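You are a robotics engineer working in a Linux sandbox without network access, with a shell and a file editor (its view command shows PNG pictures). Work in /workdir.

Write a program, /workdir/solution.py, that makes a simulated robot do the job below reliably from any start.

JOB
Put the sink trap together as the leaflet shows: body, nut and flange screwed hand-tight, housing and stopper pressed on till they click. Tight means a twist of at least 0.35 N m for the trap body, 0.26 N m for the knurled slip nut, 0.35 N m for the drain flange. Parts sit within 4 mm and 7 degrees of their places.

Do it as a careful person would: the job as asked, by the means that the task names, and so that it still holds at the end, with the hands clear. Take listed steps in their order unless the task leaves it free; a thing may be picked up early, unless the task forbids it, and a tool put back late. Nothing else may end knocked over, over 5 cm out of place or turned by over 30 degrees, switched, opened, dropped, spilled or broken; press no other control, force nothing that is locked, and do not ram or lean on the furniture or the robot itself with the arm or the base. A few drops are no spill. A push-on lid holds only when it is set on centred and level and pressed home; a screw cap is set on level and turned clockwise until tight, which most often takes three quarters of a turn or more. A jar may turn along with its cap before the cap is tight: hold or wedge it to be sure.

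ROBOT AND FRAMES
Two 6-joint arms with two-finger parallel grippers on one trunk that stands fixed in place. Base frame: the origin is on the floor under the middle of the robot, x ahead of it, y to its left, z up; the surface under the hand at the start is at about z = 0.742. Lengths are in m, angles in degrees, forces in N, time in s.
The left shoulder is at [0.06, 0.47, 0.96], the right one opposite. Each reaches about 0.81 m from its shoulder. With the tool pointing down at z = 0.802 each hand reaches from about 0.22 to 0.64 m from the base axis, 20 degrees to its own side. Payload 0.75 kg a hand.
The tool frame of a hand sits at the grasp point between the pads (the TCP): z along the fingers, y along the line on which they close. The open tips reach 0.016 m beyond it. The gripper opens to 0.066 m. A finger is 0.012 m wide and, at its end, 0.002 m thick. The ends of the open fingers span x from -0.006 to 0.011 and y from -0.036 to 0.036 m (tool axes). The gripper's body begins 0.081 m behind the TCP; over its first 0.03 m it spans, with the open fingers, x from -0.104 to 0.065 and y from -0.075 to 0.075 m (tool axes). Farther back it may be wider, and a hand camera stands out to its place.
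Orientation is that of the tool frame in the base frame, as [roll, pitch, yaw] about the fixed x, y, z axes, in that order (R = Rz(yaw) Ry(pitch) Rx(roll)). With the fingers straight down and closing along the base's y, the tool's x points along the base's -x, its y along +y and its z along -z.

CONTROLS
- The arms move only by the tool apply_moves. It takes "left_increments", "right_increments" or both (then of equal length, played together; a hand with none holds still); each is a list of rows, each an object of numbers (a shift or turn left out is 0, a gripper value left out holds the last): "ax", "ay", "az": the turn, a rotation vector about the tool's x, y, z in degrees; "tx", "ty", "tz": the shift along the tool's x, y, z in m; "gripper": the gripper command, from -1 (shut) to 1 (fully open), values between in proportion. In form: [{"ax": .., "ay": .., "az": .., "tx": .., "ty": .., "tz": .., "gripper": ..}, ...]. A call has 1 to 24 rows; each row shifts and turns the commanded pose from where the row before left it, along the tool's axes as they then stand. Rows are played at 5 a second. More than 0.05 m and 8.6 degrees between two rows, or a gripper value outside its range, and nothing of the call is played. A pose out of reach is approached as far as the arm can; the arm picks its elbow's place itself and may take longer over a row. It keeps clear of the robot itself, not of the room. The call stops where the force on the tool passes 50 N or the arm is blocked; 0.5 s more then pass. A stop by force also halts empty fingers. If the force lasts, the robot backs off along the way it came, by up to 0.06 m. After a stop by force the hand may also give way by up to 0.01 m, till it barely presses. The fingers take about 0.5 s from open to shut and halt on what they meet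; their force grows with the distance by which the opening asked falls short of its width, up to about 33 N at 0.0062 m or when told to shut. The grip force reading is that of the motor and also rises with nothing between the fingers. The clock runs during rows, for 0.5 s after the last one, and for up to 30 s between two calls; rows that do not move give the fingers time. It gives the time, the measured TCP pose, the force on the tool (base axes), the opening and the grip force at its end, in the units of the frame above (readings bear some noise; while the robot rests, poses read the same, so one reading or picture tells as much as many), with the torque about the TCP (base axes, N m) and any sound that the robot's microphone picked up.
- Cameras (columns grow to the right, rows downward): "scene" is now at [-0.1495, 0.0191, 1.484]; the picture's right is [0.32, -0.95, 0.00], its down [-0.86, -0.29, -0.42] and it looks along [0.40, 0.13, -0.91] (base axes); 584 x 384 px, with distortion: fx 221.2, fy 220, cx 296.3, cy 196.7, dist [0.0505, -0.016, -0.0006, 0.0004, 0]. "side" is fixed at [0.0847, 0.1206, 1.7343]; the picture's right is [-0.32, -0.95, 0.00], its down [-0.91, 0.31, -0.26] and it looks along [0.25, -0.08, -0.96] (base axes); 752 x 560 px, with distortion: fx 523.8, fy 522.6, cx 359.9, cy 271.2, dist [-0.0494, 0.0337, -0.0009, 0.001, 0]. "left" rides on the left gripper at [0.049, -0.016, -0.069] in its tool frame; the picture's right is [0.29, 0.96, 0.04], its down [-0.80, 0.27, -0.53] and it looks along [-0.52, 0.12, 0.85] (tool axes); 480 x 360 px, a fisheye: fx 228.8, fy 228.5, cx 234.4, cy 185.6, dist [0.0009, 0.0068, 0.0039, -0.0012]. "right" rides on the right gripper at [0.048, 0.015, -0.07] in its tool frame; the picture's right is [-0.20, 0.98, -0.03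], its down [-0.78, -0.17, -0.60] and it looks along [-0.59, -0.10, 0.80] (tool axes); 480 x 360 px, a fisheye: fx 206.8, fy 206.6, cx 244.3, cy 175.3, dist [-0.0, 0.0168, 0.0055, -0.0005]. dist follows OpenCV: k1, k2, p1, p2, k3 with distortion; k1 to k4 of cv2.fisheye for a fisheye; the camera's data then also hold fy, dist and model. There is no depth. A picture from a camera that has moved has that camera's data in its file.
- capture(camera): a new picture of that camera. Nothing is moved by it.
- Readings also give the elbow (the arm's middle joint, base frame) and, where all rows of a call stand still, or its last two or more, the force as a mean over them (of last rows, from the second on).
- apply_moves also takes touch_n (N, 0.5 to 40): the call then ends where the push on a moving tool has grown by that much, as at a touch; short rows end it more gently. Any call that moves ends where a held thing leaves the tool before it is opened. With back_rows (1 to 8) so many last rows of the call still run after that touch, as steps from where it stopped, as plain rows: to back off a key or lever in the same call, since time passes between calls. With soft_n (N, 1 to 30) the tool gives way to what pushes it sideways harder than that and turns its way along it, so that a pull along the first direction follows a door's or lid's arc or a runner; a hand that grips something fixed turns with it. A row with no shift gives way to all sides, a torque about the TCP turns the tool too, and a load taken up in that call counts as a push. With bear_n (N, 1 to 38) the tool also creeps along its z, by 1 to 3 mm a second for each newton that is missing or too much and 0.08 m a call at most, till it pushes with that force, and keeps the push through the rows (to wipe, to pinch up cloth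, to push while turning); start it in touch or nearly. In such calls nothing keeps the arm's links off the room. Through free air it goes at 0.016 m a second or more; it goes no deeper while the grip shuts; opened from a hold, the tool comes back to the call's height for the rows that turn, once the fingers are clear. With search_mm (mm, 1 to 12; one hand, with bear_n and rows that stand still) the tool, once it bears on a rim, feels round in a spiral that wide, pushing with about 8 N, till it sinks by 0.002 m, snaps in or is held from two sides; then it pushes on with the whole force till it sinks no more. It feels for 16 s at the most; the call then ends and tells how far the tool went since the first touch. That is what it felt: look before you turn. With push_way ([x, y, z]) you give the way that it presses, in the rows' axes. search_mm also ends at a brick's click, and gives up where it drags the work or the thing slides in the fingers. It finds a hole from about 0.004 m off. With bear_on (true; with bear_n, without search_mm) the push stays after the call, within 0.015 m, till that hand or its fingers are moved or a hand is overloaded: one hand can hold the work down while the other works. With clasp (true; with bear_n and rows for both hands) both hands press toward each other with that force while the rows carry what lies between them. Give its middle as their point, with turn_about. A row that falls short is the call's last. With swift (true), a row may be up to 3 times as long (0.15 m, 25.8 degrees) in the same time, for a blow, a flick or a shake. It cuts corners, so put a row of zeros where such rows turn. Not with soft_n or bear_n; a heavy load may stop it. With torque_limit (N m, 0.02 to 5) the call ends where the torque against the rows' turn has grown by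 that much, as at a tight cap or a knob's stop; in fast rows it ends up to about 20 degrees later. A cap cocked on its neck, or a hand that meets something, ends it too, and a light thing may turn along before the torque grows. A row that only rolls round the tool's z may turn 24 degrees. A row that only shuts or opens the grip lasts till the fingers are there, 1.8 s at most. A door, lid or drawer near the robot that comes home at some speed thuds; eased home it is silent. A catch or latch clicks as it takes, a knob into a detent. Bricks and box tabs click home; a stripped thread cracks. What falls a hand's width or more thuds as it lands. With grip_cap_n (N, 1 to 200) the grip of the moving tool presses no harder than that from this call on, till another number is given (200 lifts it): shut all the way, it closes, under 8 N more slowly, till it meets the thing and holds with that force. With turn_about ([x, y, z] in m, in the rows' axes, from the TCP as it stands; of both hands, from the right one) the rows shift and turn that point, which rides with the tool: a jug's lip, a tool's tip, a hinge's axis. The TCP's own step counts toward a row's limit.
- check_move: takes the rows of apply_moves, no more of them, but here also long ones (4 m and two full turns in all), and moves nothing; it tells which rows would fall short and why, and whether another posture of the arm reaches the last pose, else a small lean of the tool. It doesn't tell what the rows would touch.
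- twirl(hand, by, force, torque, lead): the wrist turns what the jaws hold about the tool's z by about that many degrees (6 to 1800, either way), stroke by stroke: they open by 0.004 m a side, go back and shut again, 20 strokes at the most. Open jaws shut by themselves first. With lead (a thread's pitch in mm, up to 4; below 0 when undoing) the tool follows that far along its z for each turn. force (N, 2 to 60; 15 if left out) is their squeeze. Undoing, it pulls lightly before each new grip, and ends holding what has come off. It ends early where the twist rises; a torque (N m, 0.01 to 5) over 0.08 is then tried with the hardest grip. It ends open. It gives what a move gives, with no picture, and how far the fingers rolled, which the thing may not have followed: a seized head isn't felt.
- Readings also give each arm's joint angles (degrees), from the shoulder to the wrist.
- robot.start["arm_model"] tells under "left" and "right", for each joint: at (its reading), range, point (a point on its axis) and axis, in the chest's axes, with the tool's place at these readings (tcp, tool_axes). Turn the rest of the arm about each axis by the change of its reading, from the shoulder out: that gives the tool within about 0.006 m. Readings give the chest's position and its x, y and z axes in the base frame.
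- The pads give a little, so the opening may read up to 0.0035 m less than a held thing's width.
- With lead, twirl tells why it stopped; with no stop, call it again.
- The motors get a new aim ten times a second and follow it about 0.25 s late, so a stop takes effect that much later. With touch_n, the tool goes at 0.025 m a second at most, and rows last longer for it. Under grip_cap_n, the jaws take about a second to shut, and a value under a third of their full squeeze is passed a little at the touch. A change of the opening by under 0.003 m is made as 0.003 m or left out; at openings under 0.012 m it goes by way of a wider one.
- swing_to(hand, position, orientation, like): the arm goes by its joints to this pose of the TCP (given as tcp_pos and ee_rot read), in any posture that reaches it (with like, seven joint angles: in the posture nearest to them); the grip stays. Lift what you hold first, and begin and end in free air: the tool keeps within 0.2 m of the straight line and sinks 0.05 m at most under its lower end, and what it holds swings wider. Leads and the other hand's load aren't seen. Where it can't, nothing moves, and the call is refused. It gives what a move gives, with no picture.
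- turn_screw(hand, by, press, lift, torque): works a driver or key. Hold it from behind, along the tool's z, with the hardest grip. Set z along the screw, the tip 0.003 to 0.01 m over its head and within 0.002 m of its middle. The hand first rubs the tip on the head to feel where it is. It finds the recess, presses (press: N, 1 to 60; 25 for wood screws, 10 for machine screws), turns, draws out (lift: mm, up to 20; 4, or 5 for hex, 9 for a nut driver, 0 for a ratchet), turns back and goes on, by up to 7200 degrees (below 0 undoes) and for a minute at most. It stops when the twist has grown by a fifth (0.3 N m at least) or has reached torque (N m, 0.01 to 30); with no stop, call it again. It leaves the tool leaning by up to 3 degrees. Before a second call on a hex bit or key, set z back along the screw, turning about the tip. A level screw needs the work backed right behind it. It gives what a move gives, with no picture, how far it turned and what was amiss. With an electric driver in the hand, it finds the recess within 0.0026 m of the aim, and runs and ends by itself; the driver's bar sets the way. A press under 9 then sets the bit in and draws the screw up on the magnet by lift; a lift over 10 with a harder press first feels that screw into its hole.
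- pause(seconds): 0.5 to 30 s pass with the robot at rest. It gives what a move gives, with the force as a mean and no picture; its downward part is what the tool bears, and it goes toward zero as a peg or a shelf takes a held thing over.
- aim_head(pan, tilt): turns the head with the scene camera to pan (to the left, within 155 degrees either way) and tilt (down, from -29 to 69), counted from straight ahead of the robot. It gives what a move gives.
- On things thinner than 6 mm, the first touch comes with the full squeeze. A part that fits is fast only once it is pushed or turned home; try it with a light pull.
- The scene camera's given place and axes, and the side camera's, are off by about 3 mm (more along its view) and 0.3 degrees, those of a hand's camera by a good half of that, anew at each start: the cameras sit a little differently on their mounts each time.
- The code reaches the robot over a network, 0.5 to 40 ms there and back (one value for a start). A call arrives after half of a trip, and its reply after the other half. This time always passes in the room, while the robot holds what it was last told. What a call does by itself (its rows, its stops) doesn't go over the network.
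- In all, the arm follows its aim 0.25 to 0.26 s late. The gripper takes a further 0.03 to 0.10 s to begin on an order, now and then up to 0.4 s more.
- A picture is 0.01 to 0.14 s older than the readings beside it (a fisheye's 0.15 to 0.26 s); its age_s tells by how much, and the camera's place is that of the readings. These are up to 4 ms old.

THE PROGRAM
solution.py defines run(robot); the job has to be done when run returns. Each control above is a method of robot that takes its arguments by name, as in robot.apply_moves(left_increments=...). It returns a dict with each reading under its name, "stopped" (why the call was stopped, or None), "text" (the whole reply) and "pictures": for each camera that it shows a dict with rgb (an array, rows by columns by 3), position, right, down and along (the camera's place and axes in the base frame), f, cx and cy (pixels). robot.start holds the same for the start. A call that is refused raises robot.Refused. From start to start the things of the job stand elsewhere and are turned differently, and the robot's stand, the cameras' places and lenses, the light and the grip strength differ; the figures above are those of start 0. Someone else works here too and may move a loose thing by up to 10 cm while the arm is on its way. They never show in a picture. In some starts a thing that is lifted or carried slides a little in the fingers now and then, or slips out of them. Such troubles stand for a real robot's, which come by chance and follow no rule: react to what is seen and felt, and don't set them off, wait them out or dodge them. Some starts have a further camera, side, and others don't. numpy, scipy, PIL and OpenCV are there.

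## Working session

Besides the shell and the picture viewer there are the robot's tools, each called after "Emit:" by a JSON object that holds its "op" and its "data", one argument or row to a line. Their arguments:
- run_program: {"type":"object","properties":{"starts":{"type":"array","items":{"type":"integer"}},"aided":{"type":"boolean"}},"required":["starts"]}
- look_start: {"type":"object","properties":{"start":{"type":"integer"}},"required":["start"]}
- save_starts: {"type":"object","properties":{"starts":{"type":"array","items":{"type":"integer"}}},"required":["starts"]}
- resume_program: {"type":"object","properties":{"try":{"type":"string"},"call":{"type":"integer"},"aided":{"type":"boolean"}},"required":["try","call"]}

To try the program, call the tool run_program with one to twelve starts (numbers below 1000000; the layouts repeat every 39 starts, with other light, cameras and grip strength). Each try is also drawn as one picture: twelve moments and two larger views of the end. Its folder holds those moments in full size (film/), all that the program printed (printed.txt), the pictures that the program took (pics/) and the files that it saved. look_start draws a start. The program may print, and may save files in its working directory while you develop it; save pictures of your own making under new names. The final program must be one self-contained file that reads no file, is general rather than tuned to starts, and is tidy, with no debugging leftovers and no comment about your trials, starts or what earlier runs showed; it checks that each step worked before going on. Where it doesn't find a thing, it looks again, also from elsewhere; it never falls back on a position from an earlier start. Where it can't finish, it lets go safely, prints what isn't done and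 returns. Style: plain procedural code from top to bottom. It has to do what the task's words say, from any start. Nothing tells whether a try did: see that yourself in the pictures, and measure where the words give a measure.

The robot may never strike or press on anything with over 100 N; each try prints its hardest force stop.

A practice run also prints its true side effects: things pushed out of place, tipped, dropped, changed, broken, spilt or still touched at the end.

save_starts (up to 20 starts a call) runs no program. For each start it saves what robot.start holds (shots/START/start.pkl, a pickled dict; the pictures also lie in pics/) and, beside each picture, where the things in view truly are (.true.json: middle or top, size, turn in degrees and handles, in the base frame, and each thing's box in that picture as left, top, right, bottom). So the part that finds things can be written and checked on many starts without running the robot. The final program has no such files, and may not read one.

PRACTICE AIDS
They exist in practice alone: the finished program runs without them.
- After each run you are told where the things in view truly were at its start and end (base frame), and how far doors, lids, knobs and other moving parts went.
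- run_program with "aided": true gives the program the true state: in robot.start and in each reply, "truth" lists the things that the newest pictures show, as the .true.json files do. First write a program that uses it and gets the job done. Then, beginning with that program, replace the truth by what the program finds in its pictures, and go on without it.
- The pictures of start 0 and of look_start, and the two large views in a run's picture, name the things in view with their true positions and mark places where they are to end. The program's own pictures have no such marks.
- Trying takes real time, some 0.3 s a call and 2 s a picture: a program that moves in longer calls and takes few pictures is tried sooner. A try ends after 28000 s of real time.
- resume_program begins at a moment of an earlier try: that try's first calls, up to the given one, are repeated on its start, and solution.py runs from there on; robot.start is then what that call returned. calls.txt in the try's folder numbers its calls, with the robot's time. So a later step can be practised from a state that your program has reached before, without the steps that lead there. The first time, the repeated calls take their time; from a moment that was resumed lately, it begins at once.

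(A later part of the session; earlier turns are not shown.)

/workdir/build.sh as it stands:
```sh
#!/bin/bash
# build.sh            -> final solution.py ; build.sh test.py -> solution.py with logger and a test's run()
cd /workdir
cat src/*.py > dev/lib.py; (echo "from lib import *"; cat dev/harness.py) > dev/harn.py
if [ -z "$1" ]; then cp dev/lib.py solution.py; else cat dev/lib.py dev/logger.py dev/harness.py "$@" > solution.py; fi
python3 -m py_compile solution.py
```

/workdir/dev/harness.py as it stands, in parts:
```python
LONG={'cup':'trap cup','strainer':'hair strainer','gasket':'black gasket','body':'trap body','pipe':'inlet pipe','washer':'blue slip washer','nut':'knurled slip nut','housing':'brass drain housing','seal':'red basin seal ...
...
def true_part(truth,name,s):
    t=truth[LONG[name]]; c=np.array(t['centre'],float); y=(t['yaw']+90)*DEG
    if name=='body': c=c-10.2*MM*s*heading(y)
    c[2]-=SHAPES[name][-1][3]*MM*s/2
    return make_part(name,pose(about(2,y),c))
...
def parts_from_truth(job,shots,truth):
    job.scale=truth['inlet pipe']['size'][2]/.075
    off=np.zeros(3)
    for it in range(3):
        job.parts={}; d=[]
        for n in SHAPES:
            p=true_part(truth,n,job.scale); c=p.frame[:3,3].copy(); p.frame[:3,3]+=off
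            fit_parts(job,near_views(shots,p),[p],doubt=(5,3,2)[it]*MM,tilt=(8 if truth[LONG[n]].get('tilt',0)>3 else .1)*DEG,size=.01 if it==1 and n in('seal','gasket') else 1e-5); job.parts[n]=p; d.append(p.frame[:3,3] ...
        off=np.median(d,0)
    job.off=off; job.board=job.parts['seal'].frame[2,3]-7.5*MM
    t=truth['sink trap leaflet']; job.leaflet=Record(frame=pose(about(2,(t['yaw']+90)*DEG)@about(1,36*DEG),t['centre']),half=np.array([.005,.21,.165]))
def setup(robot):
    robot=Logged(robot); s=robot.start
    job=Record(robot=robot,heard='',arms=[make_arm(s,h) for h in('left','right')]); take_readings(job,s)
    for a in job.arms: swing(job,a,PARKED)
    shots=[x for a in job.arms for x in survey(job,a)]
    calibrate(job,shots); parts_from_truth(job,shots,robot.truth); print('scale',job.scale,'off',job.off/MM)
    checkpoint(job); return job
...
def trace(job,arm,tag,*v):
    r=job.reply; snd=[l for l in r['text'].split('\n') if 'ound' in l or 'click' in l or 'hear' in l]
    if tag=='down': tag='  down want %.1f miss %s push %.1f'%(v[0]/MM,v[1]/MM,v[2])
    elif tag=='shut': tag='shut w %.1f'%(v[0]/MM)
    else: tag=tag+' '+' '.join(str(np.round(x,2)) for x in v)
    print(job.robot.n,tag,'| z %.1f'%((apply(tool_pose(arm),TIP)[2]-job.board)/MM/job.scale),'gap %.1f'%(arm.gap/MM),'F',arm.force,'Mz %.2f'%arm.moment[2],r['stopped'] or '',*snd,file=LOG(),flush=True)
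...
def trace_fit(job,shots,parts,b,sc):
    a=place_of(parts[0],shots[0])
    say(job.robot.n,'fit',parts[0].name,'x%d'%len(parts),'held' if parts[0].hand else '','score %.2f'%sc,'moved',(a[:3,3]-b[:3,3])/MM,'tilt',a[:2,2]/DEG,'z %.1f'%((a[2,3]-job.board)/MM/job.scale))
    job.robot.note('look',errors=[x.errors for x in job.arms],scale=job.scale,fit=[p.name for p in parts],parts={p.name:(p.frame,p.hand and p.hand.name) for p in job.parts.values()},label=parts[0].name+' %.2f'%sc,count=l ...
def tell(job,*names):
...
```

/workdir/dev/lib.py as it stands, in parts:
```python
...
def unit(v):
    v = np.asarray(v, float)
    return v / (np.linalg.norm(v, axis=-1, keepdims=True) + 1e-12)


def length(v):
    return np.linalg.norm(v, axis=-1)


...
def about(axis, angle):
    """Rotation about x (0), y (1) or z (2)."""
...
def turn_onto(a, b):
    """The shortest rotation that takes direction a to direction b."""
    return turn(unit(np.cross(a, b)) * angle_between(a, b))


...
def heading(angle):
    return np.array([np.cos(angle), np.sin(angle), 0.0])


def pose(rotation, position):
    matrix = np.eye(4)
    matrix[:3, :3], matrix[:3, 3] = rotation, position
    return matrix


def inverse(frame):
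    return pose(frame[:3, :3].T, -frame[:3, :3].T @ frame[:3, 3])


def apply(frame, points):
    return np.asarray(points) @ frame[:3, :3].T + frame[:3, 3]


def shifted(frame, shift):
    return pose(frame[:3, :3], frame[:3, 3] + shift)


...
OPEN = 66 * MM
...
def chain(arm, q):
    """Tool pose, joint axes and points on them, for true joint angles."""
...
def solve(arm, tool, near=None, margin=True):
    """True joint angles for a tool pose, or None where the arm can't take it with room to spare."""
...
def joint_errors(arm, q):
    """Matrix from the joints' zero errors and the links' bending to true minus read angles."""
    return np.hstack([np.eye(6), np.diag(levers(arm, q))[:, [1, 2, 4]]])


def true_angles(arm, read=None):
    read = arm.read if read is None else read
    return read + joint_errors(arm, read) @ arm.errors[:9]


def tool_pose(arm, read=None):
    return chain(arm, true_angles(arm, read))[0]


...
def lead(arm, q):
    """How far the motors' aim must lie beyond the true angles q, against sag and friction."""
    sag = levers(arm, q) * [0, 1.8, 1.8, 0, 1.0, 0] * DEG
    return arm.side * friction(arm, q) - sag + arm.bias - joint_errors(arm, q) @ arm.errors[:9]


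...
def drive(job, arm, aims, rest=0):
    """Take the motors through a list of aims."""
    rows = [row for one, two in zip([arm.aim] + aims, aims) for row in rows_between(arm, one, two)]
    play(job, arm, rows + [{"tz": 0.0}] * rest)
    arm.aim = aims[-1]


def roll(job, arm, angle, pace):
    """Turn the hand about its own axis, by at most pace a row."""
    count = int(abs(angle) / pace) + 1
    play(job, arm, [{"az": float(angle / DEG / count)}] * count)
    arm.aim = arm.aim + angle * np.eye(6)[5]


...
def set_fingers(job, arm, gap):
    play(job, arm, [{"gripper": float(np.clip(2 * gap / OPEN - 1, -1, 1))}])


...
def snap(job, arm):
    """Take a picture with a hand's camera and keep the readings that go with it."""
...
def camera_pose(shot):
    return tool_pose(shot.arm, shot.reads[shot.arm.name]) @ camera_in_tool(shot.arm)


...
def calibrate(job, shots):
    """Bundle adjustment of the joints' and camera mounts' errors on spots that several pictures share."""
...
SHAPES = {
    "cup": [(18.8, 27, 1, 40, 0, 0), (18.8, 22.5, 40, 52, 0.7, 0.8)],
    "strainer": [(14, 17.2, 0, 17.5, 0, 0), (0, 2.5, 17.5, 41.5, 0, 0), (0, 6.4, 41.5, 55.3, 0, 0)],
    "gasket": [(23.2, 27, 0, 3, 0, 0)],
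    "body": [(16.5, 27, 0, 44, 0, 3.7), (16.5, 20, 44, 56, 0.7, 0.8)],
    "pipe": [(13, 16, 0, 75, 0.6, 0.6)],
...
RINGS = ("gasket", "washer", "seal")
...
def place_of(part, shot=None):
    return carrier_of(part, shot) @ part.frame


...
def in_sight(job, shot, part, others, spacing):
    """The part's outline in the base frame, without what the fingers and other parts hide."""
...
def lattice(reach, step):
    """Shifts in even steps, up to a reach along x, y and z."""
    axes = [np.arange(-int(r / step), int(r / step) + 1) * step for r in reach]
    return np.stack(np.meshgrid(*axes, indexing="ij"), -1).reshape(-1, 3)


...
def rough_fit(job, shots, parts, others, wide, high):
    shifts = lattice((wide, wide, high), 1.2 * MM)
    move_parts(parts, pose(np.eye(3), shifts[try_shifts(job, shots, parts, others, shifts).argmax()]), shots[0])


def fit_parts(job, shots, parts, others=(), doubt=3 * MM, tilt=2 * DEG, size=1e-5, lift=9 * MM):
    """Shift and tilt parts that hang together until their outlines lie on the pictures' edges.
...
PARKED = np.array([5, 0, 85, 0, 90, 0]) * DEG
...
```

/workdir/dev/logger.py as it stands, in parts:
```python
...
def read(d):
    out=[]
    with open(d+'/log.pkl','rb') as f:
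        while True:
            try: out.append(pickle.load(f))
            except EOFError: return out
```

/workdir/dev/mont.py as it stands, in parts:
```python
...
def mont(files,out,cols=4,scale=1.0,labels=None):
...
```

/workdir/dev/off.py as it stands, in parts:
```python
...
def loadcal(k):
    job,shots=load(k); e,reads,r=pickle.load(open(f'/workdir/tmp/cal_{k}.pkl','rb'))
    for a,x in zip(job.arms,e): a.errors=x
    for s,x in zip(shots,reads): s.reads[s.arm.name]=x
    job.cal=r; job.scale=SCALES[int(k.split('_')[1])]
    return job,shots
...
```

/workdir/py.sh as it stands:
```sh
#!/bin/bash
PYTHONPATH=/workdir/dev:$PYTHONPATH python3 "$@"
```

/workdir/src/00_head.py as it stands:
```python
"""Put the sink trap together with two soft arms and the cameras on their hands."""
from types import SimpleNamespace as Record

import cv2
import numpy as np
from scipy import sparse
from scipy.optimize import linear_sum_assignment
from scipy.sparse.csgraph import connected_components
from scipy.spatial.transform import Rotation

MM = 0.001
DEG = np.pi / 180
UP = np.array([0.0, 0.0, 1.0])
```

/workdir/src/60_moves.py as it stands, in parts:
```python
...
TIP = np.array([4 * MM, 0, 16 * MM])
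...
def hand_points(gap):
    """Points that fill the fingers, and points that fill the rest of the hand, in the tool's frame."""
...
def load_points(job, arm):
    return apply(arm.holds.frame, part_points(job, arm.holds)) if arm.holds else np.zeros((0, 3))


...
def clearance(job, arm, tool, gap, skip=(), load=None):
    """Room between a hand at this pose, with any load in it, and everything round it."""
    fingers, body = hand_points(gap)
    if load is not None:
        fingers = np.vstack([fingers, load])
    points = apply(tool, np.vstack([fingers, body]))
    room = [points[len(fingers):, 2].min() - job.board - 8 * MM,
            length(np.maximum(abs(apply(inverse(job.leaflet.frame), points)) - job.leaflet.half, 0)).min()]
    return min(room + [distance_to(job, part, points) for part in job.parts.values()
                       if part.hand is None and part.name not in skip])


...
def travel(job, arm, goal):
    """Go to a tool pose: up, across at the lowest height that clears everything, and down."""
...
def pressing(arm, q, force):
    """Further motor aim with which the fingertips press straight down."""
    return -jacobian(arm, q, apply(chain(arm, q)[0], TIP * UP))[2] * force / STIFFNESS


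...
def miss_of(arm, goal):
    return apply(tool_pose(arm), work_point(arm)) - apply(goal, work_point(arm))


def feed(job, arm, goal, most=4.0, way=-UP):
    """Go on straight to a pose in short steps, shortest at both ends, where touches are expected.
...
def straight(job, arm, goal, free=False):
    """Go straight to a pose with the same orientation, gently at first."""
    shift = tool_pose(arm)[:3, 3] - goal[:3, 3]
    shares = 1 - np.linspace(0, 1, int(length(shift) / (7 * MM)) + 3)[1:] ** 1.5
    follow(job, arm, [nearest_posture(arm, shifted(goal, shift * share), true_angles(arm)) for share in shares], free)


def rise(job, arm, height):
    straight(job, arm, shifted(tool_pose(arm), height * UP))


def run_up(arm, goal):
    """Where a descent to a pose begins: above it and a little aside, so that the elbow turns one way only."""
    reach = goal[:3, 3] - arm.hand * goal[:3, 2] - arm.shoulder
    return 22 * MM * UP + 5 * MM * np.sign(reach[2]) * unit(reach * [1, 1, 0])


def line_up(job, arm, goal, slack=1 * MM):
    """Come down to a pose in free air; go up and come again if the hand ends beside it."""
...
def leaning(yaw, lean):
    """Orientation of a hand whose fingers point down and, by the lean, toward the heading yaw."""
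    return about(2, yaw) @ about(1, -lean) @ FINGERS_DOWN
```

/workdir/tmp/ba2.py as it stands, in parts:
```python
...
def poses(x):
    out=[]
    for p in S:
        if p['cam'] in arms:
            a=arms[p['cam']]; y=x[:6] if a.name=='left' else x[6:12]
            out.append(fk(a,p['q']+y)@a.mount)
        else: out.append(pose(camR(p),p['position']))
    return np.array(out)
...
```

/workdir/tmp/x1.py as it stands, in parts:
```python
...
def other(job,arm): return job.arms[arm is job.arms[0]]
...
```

```bash
cd /workdir && python3 - <<'E'
s=open('src/60_moves.py').read()
s=s.replace('''    room = [points[len(fingers):, 2].min() - job.board - 8 * MM,
            length(np.maximum(abs(apply(inverse(job.leaflet.frame), points)) - job.leaflet.half, 0)).min()]''','''    room = [points[len(fingers):, 2].min() - job.board - 8 * MM, job.scenery.query(points)[0].min() - 15 * MM]''')
s+='''

def park(job, arm):
    if abs(true_angles(arm) - PARKED).max() > 5 * DEG:
        travel(job, arm, chain(arm, PARKED)[0])


def other_arm(job, arm):
    return job.arms[arm is job.arms[0]]
'''
open('src/60_moves.py','w').write(s)
s=open('src/00_head.py').read()
s=s.replace("from scipy.spatial.transform","from scipy.spatial import KDTree\nfrom scipy.spatial.transform")
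open('src/00_head.py','w').write(s)
E
cat > src/70_look.py <<'E'


# ---------------------------------------------------------------- close looks

FOUND = 0.24


def top_of(job, part):
    return apply(place_of(part), part.shape[-1, 3] * job.scale * UP)


def outward(arm, point):
    return np.arctan2(*(point - arm.shoulder)[1::-1])


def viewpoints(job, arm, parts):
    """Two tool poses, well apart, from which the hand's camera sees much of the parts' outlines."""
    target, options = top_of(job, parts[0]), []
    tool, load = tool_pose(arm), load_points(job, arm)
    shot = Record(arm=arm, lens=arm.lens, gap=arm.gap, clear=None, reads={a.name: a.read for a in job.arms})
    for lean in (0, 15, 30, 45):
        yaw = outward(arm, target)
        rotation = leaning(yaw, lean * DEG)
        lowest = (np.vstack([hand_points(arm.gap)[0], load]) @ rotation[2]).min()
        for back in (-50, -25, 0, 25, 50):
            for aside in (-60, -30, 30, 60):
                place = target + about(2, yaw) @ [-back * MM, aside * MM, 16 * MM - lowest]
                q = solve(arm, pose(rotation, place))
                if q is None or clearance(job, arm, pose(rotation, place), arm.gap, load=load) < 10 * MM:
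                    continue
                shot.reads[arm.name] = q - joint_errors(arm, q) @ arm.errors[:9]
                eye = camera_pose(shot)[:3, 3]
                seen = sum(len(in_sight(job, shot, part, job.parts.values(), 6 * MM)[0]) for part in parts)
                options.append((seen / length(eye - target), unit(eye - target), pose(rotation, place)))
    pairs = [(one, two) for k, one in enumerate(options) for two in options[:k]]
    if not pairs:
        raise RuntimeError("the %s hand can't get a view of the %s" % (arm.name, parts[0].name))
    best = max(pairs, key=lambda p: p[0][0] * p[1][0] * min(length(p[0][1] - p[1][1]), 0.6))
    return sorted((option[2] for option in best), key=lambda view: length(view[:3, 3] - tool[:3, 3]))


def two_views(job, arm, parts):
    shots = []
    for view in viewpoints(job, arm, parts):
        travel(job, arm, view)
        shots.append(snap(job, arm))
    return shots


def refit(job, shots, parts, wide=0.0, tilt=0.01 * DEG, high=0.2 * MM):
    """Bring parts that hang together into line with the pictures; wide and high: how far off they may be."""
    others, before = list(job.parts.values()), place_of(parts[0], shots[0])
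    if wide:
        rough_fit(job, shots, parts, others, wide, high)
    score = fit_parts(job, shots, parts, others, doubt=1.2 * MM + 10 * MM * tilt, tilt=tilt, lift=high)
    trace_fit(job, shots, parts, before, score)
    return score


def check_load(job, arm, shots):
    """See how the held part sits in the fingers, in which it may have slid."""
    part, before = arm.holds, arm.holds.frame
    firm, frame = refit(job, shots, [part], tilt=(3 if part.name in RINGS else 0.7) * DEG, high=0.7 * MM), part.frame
    part.frame = before
    slid = refit(job, shots, [part], wide=7 * MM, tilt=7 * DEG, high=7 * MM)
    if slid < firm + 0.05:
        part.frame = frame
    if max(firm, slid) < FOUND:
        raise RuntimeError("the %s doesn't show in the fingers" % part.name)


def on_axis(job, height):
    """A point on the trap's axis, at a height in mm of the nominal size."""
    return job.parts["cup"].frame[:3, 3] + height * MM * job.scale * UP


def height_of(job, point):
    return (point[2] - job.parts["cup"].frame[2, 3]) / MM / job.scale


def upper_parts(job):
    """The firm parts at the top of the trap as far as it is built, the topmost first."""
    parts = [job.parts[name] for name in job.built if name not in RINGS + ("strainer",)]
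    parts.sort(key=lambda part: -top_of(job, part)[2])
    return [part for part in parts if top_of(job, part)[2] > top_of(job, parts[0])[2] - 50 * MM]


def centre_trap(job, point):
    for name in job.built:
        job.parts[name].frame = pose(np.eye(3), [point[0], point[1], job.parts[name].frame[2, 3]])


def check_trap(job, shots, part, high=0.2 * MM):
    """Find the trap's axis where it passes through one of its parts."""
    parts = upper_parts(job)
    refit(job, shots, parts, wide=9 * MM)
    centre_trap(job, parts[0].frame[:3, 3])
    score = refit(job, shots, [part], high=high)
    centre_trap(job, part.frame[:3, 3])
    if score < FOUND:
        raise RuntimeError("the %s doesn't show where it was" % part.name)
E
cat > src/75_grasp.py <<'E'


# ---------------------------------------------------------------- taking parts

# Height of the fingertips above the underside of a part that is carried, in mm at the nominal size.
GRIP_AT = dict(cup=22, strainer=43, gasket=0, body=45.5, pipe=55, washer=1.5, nut=3, housing=19, seal=2,
               flange=13, stopper=16)


def grip_width(job, part):
    if part.name in RINGS:
        return (part.shape[0, 1] - part.shape[0, 0]) * job.scale
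    return 2 * job.scale * part.shape[part.shape[:, 3] > GRIP_AT[part.name] * MM, 1].max()


def grip_opening(job, part):
    return min(grip_width(job, part) + 14 * MM, OPEN)


def grip_pose(job, arm, part, frame, yaw, lean):
    """Tool pose that takes a part, standing at this frame, round its middle or, if a ring, by its wall."""
    rotation = turn_onto(UP, frame[:3, 2]) @ leaning(yaw, lean)
    point = apply(frame, (GRIP_AT[part.name] * MM * job.scale + 4 * MM * np.sin(lean)) * UP)
    if part.name in RINGS:
        point = point - np.sign(arm.mount[1, 3]) * rotation[:, 1] * part.shape[0, :2].mean() * job.scale
        return pose(rotation, point - rotation @ (TIP + [3 * MM * np.sin(lean), 0, 0]))
    return pose(rotation, point - rotation @ (TIP + [8 * MM * np.sin(lean) - 1 * MM, 0, 0]))


def strain_of(arm, tool):
    """How awkward a pose is for the arm: near the end of its reach, or with the forearm twisted."""
    q = solve(arm, tool)
    if q is None:
        return np.inf
    spare = arm.upper + arm.fore - length(chain(arm, q)[2][3] - arm.shoulder)
    return (0.025 / spare) ** 2 + q[3] ** 2 + 0.03 * q[5] ** 2 + (0.3 / q[4]) ** 2


def easiest(job, arm, poses, gap, skip):
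    """The cost and the number of the pose that the arm takes most easily and with most room."""
    best = (np.inf, 0)
    strains = [max(strain_of(arm, tool), strain_of(arm, shifted(tool, 30 * MM * UP))) for tool in poses]
    for k in np.argsort(strains):
        if strains[k] >= best[0]:
            break
        room = min(clearance(job, arm, shifted(poses[k], z * UP), gap, skip) for z in (0, 30 * MM))
        if room > 2 * MM:
            best = min(best, (strains[k] + (12 * MM / room) ** 2, k))
    return best


def plan_grasp(job, part, target):
    """Choose the arm, the hand's lean and its headings for taking a part and for setting it at the target."""
    options, yaws, gap = [], np.arange(24) * 15 * DEG, grip_opening(job, part)
    for arm in job.arms:
        for lean in np.array([0, 10, 20, 30, 40, 50]) * DEG:
            (take, one), (put, two) = (
                easiest(job, arm, [grip_pose(job, arm, part, frame, yaw, lean) for yaw in yaws], gap, skip)
                for frame, skip in ((part.frame, [part.name]), (target, [part.name] + job.built)))
            options.append(Record(cost=take + 1.5 * put + 2 * lean ** 2, arm=arm, lean=lean, yaw=yaws[one], then=yaws[two]))
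    grasp = min(options, key=lambda option: option.cost)
    if np.isinf(grasp.cost):
        raise RuntimeError("no hand can take the %s to its place" % part.name)
    return grasp


def shut_on(job, arm, part):
    set_fingers(job, arm, 0)
    width = grip_width(job, part)
    trace(job, arm, "shut", width)
    if not max(width - 4.5 * MM, 0.4 * MM) < arm.gap < width + 2.5 * MM:
        raise RuntimeError("the fingers didn't shut on the %s" % part.name)


def take(job, part, grasp):
    arm = grasp.arm
    trace(job, arm, "===== take " + part.name + " " + arm.name, grasp.lean / DEG, grasp.yaw / DEG, grasp.then / DEG, grasp.cost)
    park(job, other_arm(job, arm))
    above = ((part.shape[-1, 3] - GRIP_AT[part.name] * MM) * job.scale + 2 * MM) * UP
    goal = grip_pose(job, arm, part, part.frame, grasp.yaw, grasp.lean)
    set_fingers(job, arm, max(grip_opening(job, part), 40 * MM))
    travel(job, arm, shifted(goal, above + run_up(arm, goal)))
    if refit(job, [snap(job, arm)], [part], wide=8 * MM) < FOUND:
        raise RuntimeError("the %s doesn't show where it was" % part.name)
    goal = grip_pose(job, arm, part, part.frame, grasp.yaw, grasp.lean)
    set_fingers(job, arm, grip_opening(job, part))
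    line_up(job, arm, shifted(goal, above), 2 * MM)
    if feed(job, arm, goal) > 4 * MM:
        raise RuntimeError("the fingers didn't get round the %s" % part.name)
    shut_on(job, arm, part)
    part.frame, part.hand, arm.holds = inverse(tool_pose(arm)) @ part.frame, arm, part
    rise(job, arm, 25 * MM)
    check_load(job, arm, [snap(job, arm)])


def let_go(job, arm, gap):
    part = arm.holds
    part.frame, part.hand, arm.holds = place_of(part), None, None
    set_fingers(job, arm, gap)


def carry_pose(arm, target, yaw):
    """Tool pose that brings the held part to a target frame, with the hand toward a heading."""
    frame, rotation = arm.holds.frame, leaning(yaw, 0)
    rotation = turn_onto(rotation @ frame[:3, 2], target[:3, 2]) @ rotation
    return pose(rotation, target[:3, 3] - rotation @ frame[:3, 3])


def set_down(job, arm, place, yaw):
    """Stand the held part on the board."""
    part, goal = arm.holds, carry_pose(arm, pose(np.eye(3), place), yaw)
    travel(job, arm, shifted(goal, 4 * MM * UP + run_up(arm, goal)))
    line_up(job, arm, shifted(goal, 4 * MM * UP), 5 * MM)
    feed(job, arm, shifted(goal, -8 * MM * UP), 2)
    let_go(job, arm, grip_opening(job, part))
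    part.frame = pose(np.eye(3), [*part.frame[:2, 3], job.board])
    rise(job, arm, top_of(job, part)[2] - apply(tool_pose(arm), TIP)[2] + 20 * MM)


def board_places(job, part):
    """Places on the board, the room round each, and a cost for those near the outermost parts."""
    places = job.board_outline.mean(0) + lattice((0.2, 0.3, 0), 5 * MM)
    inside = np.array([cv2.pointPolygonTest(np.float32(job.board_outline[:, :2]), p[:2], True) for p in places])
    taken = job.rails + [other.frame[:3, 3] for other in job.parts.values() if other is not part]
    room = np.min([length((places - spot)[:, :2]) for spot in taken], 0)
    good = (inside > 0) & (room > 62 * MM)
    return places[good], (6 * MM / (inside[good] + 2 * MM)) ** 2 + (30 * MM / (room[good] - 55 * MM)) ** 2


def move_cup(job):
    """Stand the cup where one hand can work on the trap from straight above and the other reaches it too."""
    cup = job.parts["cup"]
    places, cost = board_places(job, cup)
    reach = np.array([length((places - arm.shoulder)[:, :2]) for arm in job.arms])
    for span, limit, ease in zip(np.sort(reach, 0), (0.555, 0.75), (0.025, 0.08)):
        cost += (ease / np.maximum(limit - span, 1e-4)) ** 2
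    best = cost.argmin()
    job.worker = job.arms[reach[:, best].argmin()]
    grasp = plan_grasp(job, cup, pose(np.eye(3), places[best]))
    take(job, cup, grasp)
    set_down(job, grasp.arm, places[best], grasp.then)
    job.built = ["cup"]
E
cat > src/80_build.py <<'E'


# ---------------------------------------------------------------- putting the trap together

# The leaflet's steps: the part that each one goes on, and the height of its underside above the cup's,
# in mm at the nominal size, when it is just set on and when it is home.
STEPS = dict(
    strainer=Record(on="cup", rest=7.7, home=7.7), gasket=Record(on="cup", rest=39.7, home=39.7),
    body=Record(on="cup", rest=49.2, home=42.6, twist=0.35), pipe=Record(on="body", rest=67.2, home=67.2),
    washer=Record(on="pipe", rest=98.8, home=98.8), nut=Record(on="pipe", rest=96.8, home=90.9, twist=0.26),
    housing=Record(on="pipe", rest=128.8, home=127.8), seal=Record(on="housing", rest=160.8, home=160.8),
    flange=Record(on="housing", rest=159.6, home=153.6, twist=0.35),
    stopper=Record(on="flange", rest=161.9, home=160.9))
STROKE = 160 * DEG
PITCH = 2.0


def top_of_trap(job):
    return max((top_of(job, job.parts[name]) for name in job.built), key=lambda top: top[2])


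def put_at(job, part, height):
    part.frame = pose(np.eye(3), on_axis(job, height))


def clear_trap(job, arm):
    rise(job, arm, max(top_of_trap(job)[2] - apply(tool_pose(arm), TIP)[2], 0) + 24 * MM)


def entry_pose(job, arm, yaw, nudge):
    """Tool pose that has the held part just over the rim that it goes on. A ring dips its free side over
    the rim, since the finger inside it can go no deeper."""
    part = arm.holds
    rim = top_of(job, job.parts[STEPS[part.name].on]) + nudge
    if part.name not in RINGS:
        return carry_pose(arm, pose(np.eye(3), rim + 3 * MM * UP), yaw)
    free_side = np.sign(part.frame[1, 3]) * leaning(yaw, 0)[:, 1]
    tool = carry_pose(arm, pose(turn_onto(UP, UP + 0.14 * free_side), rim + 0.5 * MM * free_side), yaw)
    lowest = apply(tool, TIP)[2] - 4.5 * MM * abs(tool[2, 0])
    return shifted(tool, (rim[2] - lowest + 10 * MM) * UP)


def set_on(job, part):
    """Bring a part to the trap and lower it until it rests; try again a little aside if it lands on the rim."""
    step = STEPS[part.name]
    base = job.parts[step.on]
    grasp = plan_grasp(job, part, pose(np.eye(3), top_of(job, base)))
    arm, job.heard = grasp.arm, ""
    take(job, part, grasp)
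    depth = 10 * MM if part.name in RINGS else top_of(job, base)[2] - on_axis(job, step.rest)[2] + 3 * MM
    for x, y in ((0, 0), (0, 0), (1, 0), (-1, 0), (0, 1), (0, -1)):
        nudge = about(2, grasp.then) @ [x, y, 0] * 1.5 * MM
        shots = two_views(job, arm, [base])
        check_load(job, arm, shots)
        check_trap(job, shots, base)
        entry = entry_pose(job, arm, grasp.then, nudge)
        travel(job, arm, shifted(entry, run_up(arm, entry)))
        for _ in range(3):
            line_up(job, arm, entry)
            check_load(job, arm, [snap(job, arm)])
            entry = entry_pose(job, arm, grasp.then, nudge)
            if length(miss_of(arm, entry)[:2]) < 1.4 * MM:
                break
        left = feed(job, arm, shifted(entry, -(depth + 2 * MM) * UP), 1.5 if part.name in RINGS else 4) - 2 * MM
        trace(job, arm, "rests", left / MM)
        if left < (1.8 if part.name == "body" else 4) * MM:
            let_go(job, arm, 13 * MM if part.name in RINGS else grip_opening(job, part))
            put_at(job, part, step.rest)
            job.built.append(part.name)
            return clear_trap(job, arm)
        straight(job, arm, shifted(entry, 22 * MM * UP))
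    raise RuntimeError("the %s doesn't go on the %s" % (part.name, base.name))


def upright_pose(arm, point, angle, off=0.0):
    """The hand straight above a point, with its wrist rolled to an angle and the fingertips at the point."""
    rotation = leaning(outward(arm, point) - angle - arm.errors[5], 0)
    return pose(rotation, point - rotation @ [off, 0, TIP[2]])


def look_down(job, part, high=0.2 * MM):
    """Hover over the trap and look at it from both sides of the hand's axis."""
    arm = job.worker
    set_fingers(job, arm, OPEN)
    above = upright_pose(arm, top_of_trap(job) + 2 * MM * UP, np.pi - STROKE)
    travel(job, arm, shifted(above, run_up(arm, above)))
    shots = [snap(job, arm)]
    roll(job, arm, -np.pi, 23 * DEG)
    check_trap(job, shots + [snap(job, arm)], part, high)


def reach_down(job, height, gap, off=0.0, most=4.0):
    """Lower the fingertips along the trap to a height or a touch; returns the height that they are at."""
    arm = job.worker
    set_fingers(job, arm, gap)
    line_up(job, arm, upright_pose(arm, top_of_trap(job) + 2 * MM * UP, -STROKE, off), 1.3 * MM)
    feed(job, arm, upright_pose(arm, on_axis(job, height), -STROKE, off), most)
    trace(job, arm, "reached", height)
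    return height_of(job, apply(tool_pose(arm), TIP))


def bear(job, arm, force):
    """Press straight down from where the hand is, with no push to the side."""
    q = true_angles(arm)
    arm.side = np.eye(6)[1] * (force > 0)
    aim = q + lead(arm, q) + pressing(arm, q, force)
    drive(job, arm, [(arm.aim + aim) / 2, aim], rest=2)
    trace(job, arm, "bear", force)


def seat_ring(job, ring):
    """Push a ring down its neck with both fingertips, and feel that it is there."""
    step = STEPS[ring.name]
    neck = job.parts[step.on]
    top = step.home + SHAPES[ring.name][0][3]
    look_down(job, neck)
    felt = reach_down(job, top - 4, 2 * neck.shape[-1, 1] * job.scale + 2 * MM, TIP[0], 5)
    trace(job, job.worker, "ring felt", felt - top)
    clear_trap(job, job.worker)
    if abs(felt - top) > 2 * MM / MM:
        raise RuntimeError("the %s isn't felt in its seat" % ring.name)


def press_home(job, part):
    """Press on the housing's shoulder or the stopper's cap, harder and harder, until it clicks."""
    arm, step = job.worker, STEPS[part.name]
    look_down(job, part)
    if part.name == "housing":
        face, gap = step.rest + SHAPES["housing"][1][3], 2 * part.shape[-1, 1] * job.scale + 4 * MM
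    else:
        face, gap = step.rest + SHAPES["stopper"][1][3], 14 * MM
    if abs(reach_down(job, face - 5, gap, TIP[0]) - face) > 3.5:
        raise RuntimeError("the %s isn't felt on the trap" % part.name)
    if part.name == "housing":
        set_fingers(job, arm, 0)
    for force in range(4, 44, 3):
        bear(job, arm, force)
        if arm.force[2] > 41 or "snap" in job.heard and force > 8:
            break
    bear(job, arm, 0)
    set_fingers(job, arm, gap + 6 * MM)
    clear_trap(job, arm)
    if "snap" not in job.heard:
        raise RuntimeError("the %s didn't click" % part.name)
    put_at(job, part, step.home)


def hold_pose(job, arm, back):
    """The hand round the housing's waist from the side, tipped up a little to keep under the other one."""
    point = on_axis(job, STEPS["housing"].home + 21)
    rotation = leaning(outward(arm, point), 100 * DEG)
    return pose(rotation, point - rotation @ [4 * MM, 0, 10 * MM] - back * heading(outward(arm, point)))


def hold_housing(job, arm):
    """The housing turns freely on the pipe, so the other hand has to hold it against the flange."""
    park(job, job.worker)
    set_fingers(job, arm, OPEN)
    travel(job, arm, hold_pose(job, arm, 80 * MM))
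    shots = [snap(job, arm)]
    straight(job, arm, hold_pose(job, arm, 45 * MM), free=True)
    check_trap(job, [snap(job, arm)] + shots, job.parts["housing"])
    if feed(job, arm, hold_pose(job, arm, 0), 2, heading(outward(arm, top_of_trap(job)))) > 3 * MM:
        raise RuntimeError("the fingers didn't get round the housing")
    shut_on(job, arm, job.parts["housing"])
    bear(job, arm, 0)


def withdraw(job, arm):
    set_fingers(job, arm, OPEN)
    tool = tool_pose(arm)
    straight(job, arm, shifted(tool, -0.14 * unit(tool[:3, 2] * [1, 1, 0])))


def tighten(job, part):
    """Turn on in small steps until the twist is well over the one asked for. Unless the other hand holds
    the trap, the hand presses it on the board so that it can't turn along."""
    arm, twists = job.worker, [0.0]
    if part.name != "flange":
        for force in range(12, 44, 4):
            bear(job, arm, force)
            if arm.force[2] > (38 if part.name == "body" else 27):
                break
    else:
        bear(job, arm, 3)
    while len(twists) < 16 and arm.read[5] < STROKE + 10 * DEG and (len(twists) < 5 or max(twists[-2:]) > 0.16):
        roll(job, arm, 1.5 * DEG, 2 * DEG)
        twists.append(arm.moment[2])
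        trace(job, arm, "tighten", arm.read[5] / DEG, (arm.aim - arm.read)[5] / DEG)
        if min(twists[-2:]) > STEPS[part.name].twist + 0.17:
            break
    return np.convolve(twists, [0.5, 0.5]).max() > STEPS[part.name].twist + 0.1


def screw(job, part):
    """Turn a part clockwise, stroke by stroke, until it is tight."""
    arm, step, tight = job.worker, STEPS[part.name], False
    if part.name == "flange":
        hold_housing(job, other_arm(job, arm))
    look_down(job, part, 1.5 * MM)
    for _ in range(7):
        reach_down(job, step.home + dict(body=42, nut=4, flange=12.5)[part.name], grip_opening(job, part) - 8 * MM * (part.name == "body"), most=2)
        shut_on(job, arm, part)
        while arm.read[5] < STROKE - 10 * DEG and not tight:
            bear(job, arm, 3 if part.name == "flange" else 8)
            while arm.read[5] < STROKE - 10 * DEG:
                roll(job, arm, min(32 * DEG, STROKE - arm.read[5]), 11 * DEG)
                trace(job, arm, "roll", arm.read[5] / DEG, (arm.aim - arm.read)[5] / DEG, tool_pose(arm)[:2, 3] / MM)
                if arm.moment[2] > (0.2 if part.name == "flange" else 0.12):
                    tight = tighten(job, part)
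                    break
        bear(job, arm, 0)
        set_fingers(job, arm, grip_opening(job, part))
        centre_trap(job, tool_pose(arm)[:3, 3])
        sunk = PITCH * (arm.read[5] + STROKE) / (2 * np.pi)
        put_at(job, part, max(height_of(job, part.frame[:3, 3]) - sunk, step.home))
        clear_trap(job, arm)
        look_down(job, part, 1.5 * MM)
        if tight:
            break
    if part.name == "flange":
        withdraw(job, other_arm(job, arm))
    if not tight or height_of(job, part.frame[:3, 3]) > step.home + 2.5:
        raise RuntimeError("the %s isn't screwed home" % part.name)


FINISH = dict(gasket=seat_ring, body=screw, washer=seat_ring, nut=screw, housing=press_home, seal=seat_ring,
              flange=screw, stopper=press_home)


def add_part(job, part):
    if part.name == "cup":
        return move_cup(job)
    if part.name not in job.built:
        set_on(job, part)
    if part.name in FINISH:
        park(job, other_arm(job, job.worker))
        FINISH[part.name](job, part)
E
python3 - <<'E'
s=open('/workdir/dev/harness.py').read()
a=s.index("    t=truth['sink trap leaflet']"); b=s.index("def setup")
s=s[:a]+s[b:]
s=s.replace("calibrate(job,shots); parts_from_truth(job,shots,robot.truth);","cal=calibrate(job,shots); parts_from_truth(job,shots,robot.truth); map_surroundings(job,cal.points); job.built=[];")
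s=s.replace("""'z %.1f'%((a[2,3]-job.board)/MM/job.scale))
""","""'z %.1f'%((a[2,3]-job.board)/MM/job.scale),truth_note(job,parts[0],a))
""")
s+='''def truth_note(job,p,a):
    t=job.robot.truth.get(LONG[p.name])
    if not t or t['n']<job.robot.n-1 or not hasattr(job,'off'): return ''
    c=true_part(job.robot.truth,p.name,job.scale).frame[:3,3]+UP*p.shape[-1,3]*job.scale/2
    return '| err %s ttilt %s yaw %s'%((apply(place_of(p),UP*p.shape[-1,3]*job.scale/2)-c-job.off)/MM,t.get('tilt'),t['yaw'])
'''
open('/workdir/dev/harness.py','w').write(s)
E
cat > src/55_find.py <<'E'


def map_surroundings(job, points):
    """Keep the spots of the leaflet and other scenery, the rails' place, and how far the board surely goes."""
    places = np.array([part.frame[:3, 3] for part in job.parts.values()])
    above = points[:, 2] - job.board
    apart = KDTree(places[:, :2]).query(points[:, :2])[0]
    points = points[(above > 0.02) & (above < 0.27) & (points[:, 0] > 0.3) & ((apart > 0.06) | (above > 0.1))]
    job.scenery = KDTree(points[KDTree(points).query(points, 5)[0][:, 4] < 0.04])
    job.rails = [job.parts[name].frame[:3, 3].copy() for name in RINGS]
    corners = cv2.convexHull(np.float32(places[places[:, 2] > job.board - 2.5 * MM, :2]))[:, 0]
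    job.board_outline = np.c_[corners, np.full(len(corners), job.board)]
E
cat > tmp/s21.py <<'E'
from off import *
ims=[]
for k in ('8_0','8_2','8_3','8_5','8_8'):
    job,shots=loadcal(k); job.parts,job.scale,job.board,job.off=pickle.load(open('tmp/parts_%s.pkl'%k,'rb'))
    map_surroundings(job,job.cal.points); im=np.full((800,600,3),255,np.uint8)
    P=lambda p:(int(300-p[1]*420),int(500-(p[0]-.0)*420)); Q=lambda p:(int(p[0]*550),int(760-(p[2]-job.board)*550))
    for f in (P,Q):
        for p in job.cal.points:
            if length(p)<3: cv2.circle(im,f(p),1,(180,180,180) if abs(p[2]-job.board)>.01 else (0,180,0),-1)
        for p in job.scenery.data: cv2.circle(im,f(p),1,(0,0,255),-1)
        for p in job.parts.values(): cv2.circle(im,f(p.frame[:3,3]),11,(255,0,0))
    z=(job.cal.points[:,2]-job.board)/MM; print(k,np.histogram(z,np.arange(-12,13,2))[0])
    ims.append(im)
mont(ims,'tmp/m.png',3,1,None)
E
./build.sh && ./py.sh tmp/s21.py
```

```text
8_0 [  0   1   0   3   2   5   5   4   7  16  12   7]
8_2 [  1   1   0   4   2   1   3   7  11  21  12  11]
8_3 [  1   0   5   2   2   1   1   1  12  17   7   5]
8_5 [  1   1   3   5   2   9   4   7  13  24  24  16]
8_8 [  0   1   2   1   1   2   6   8  14  21  18  10]
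```

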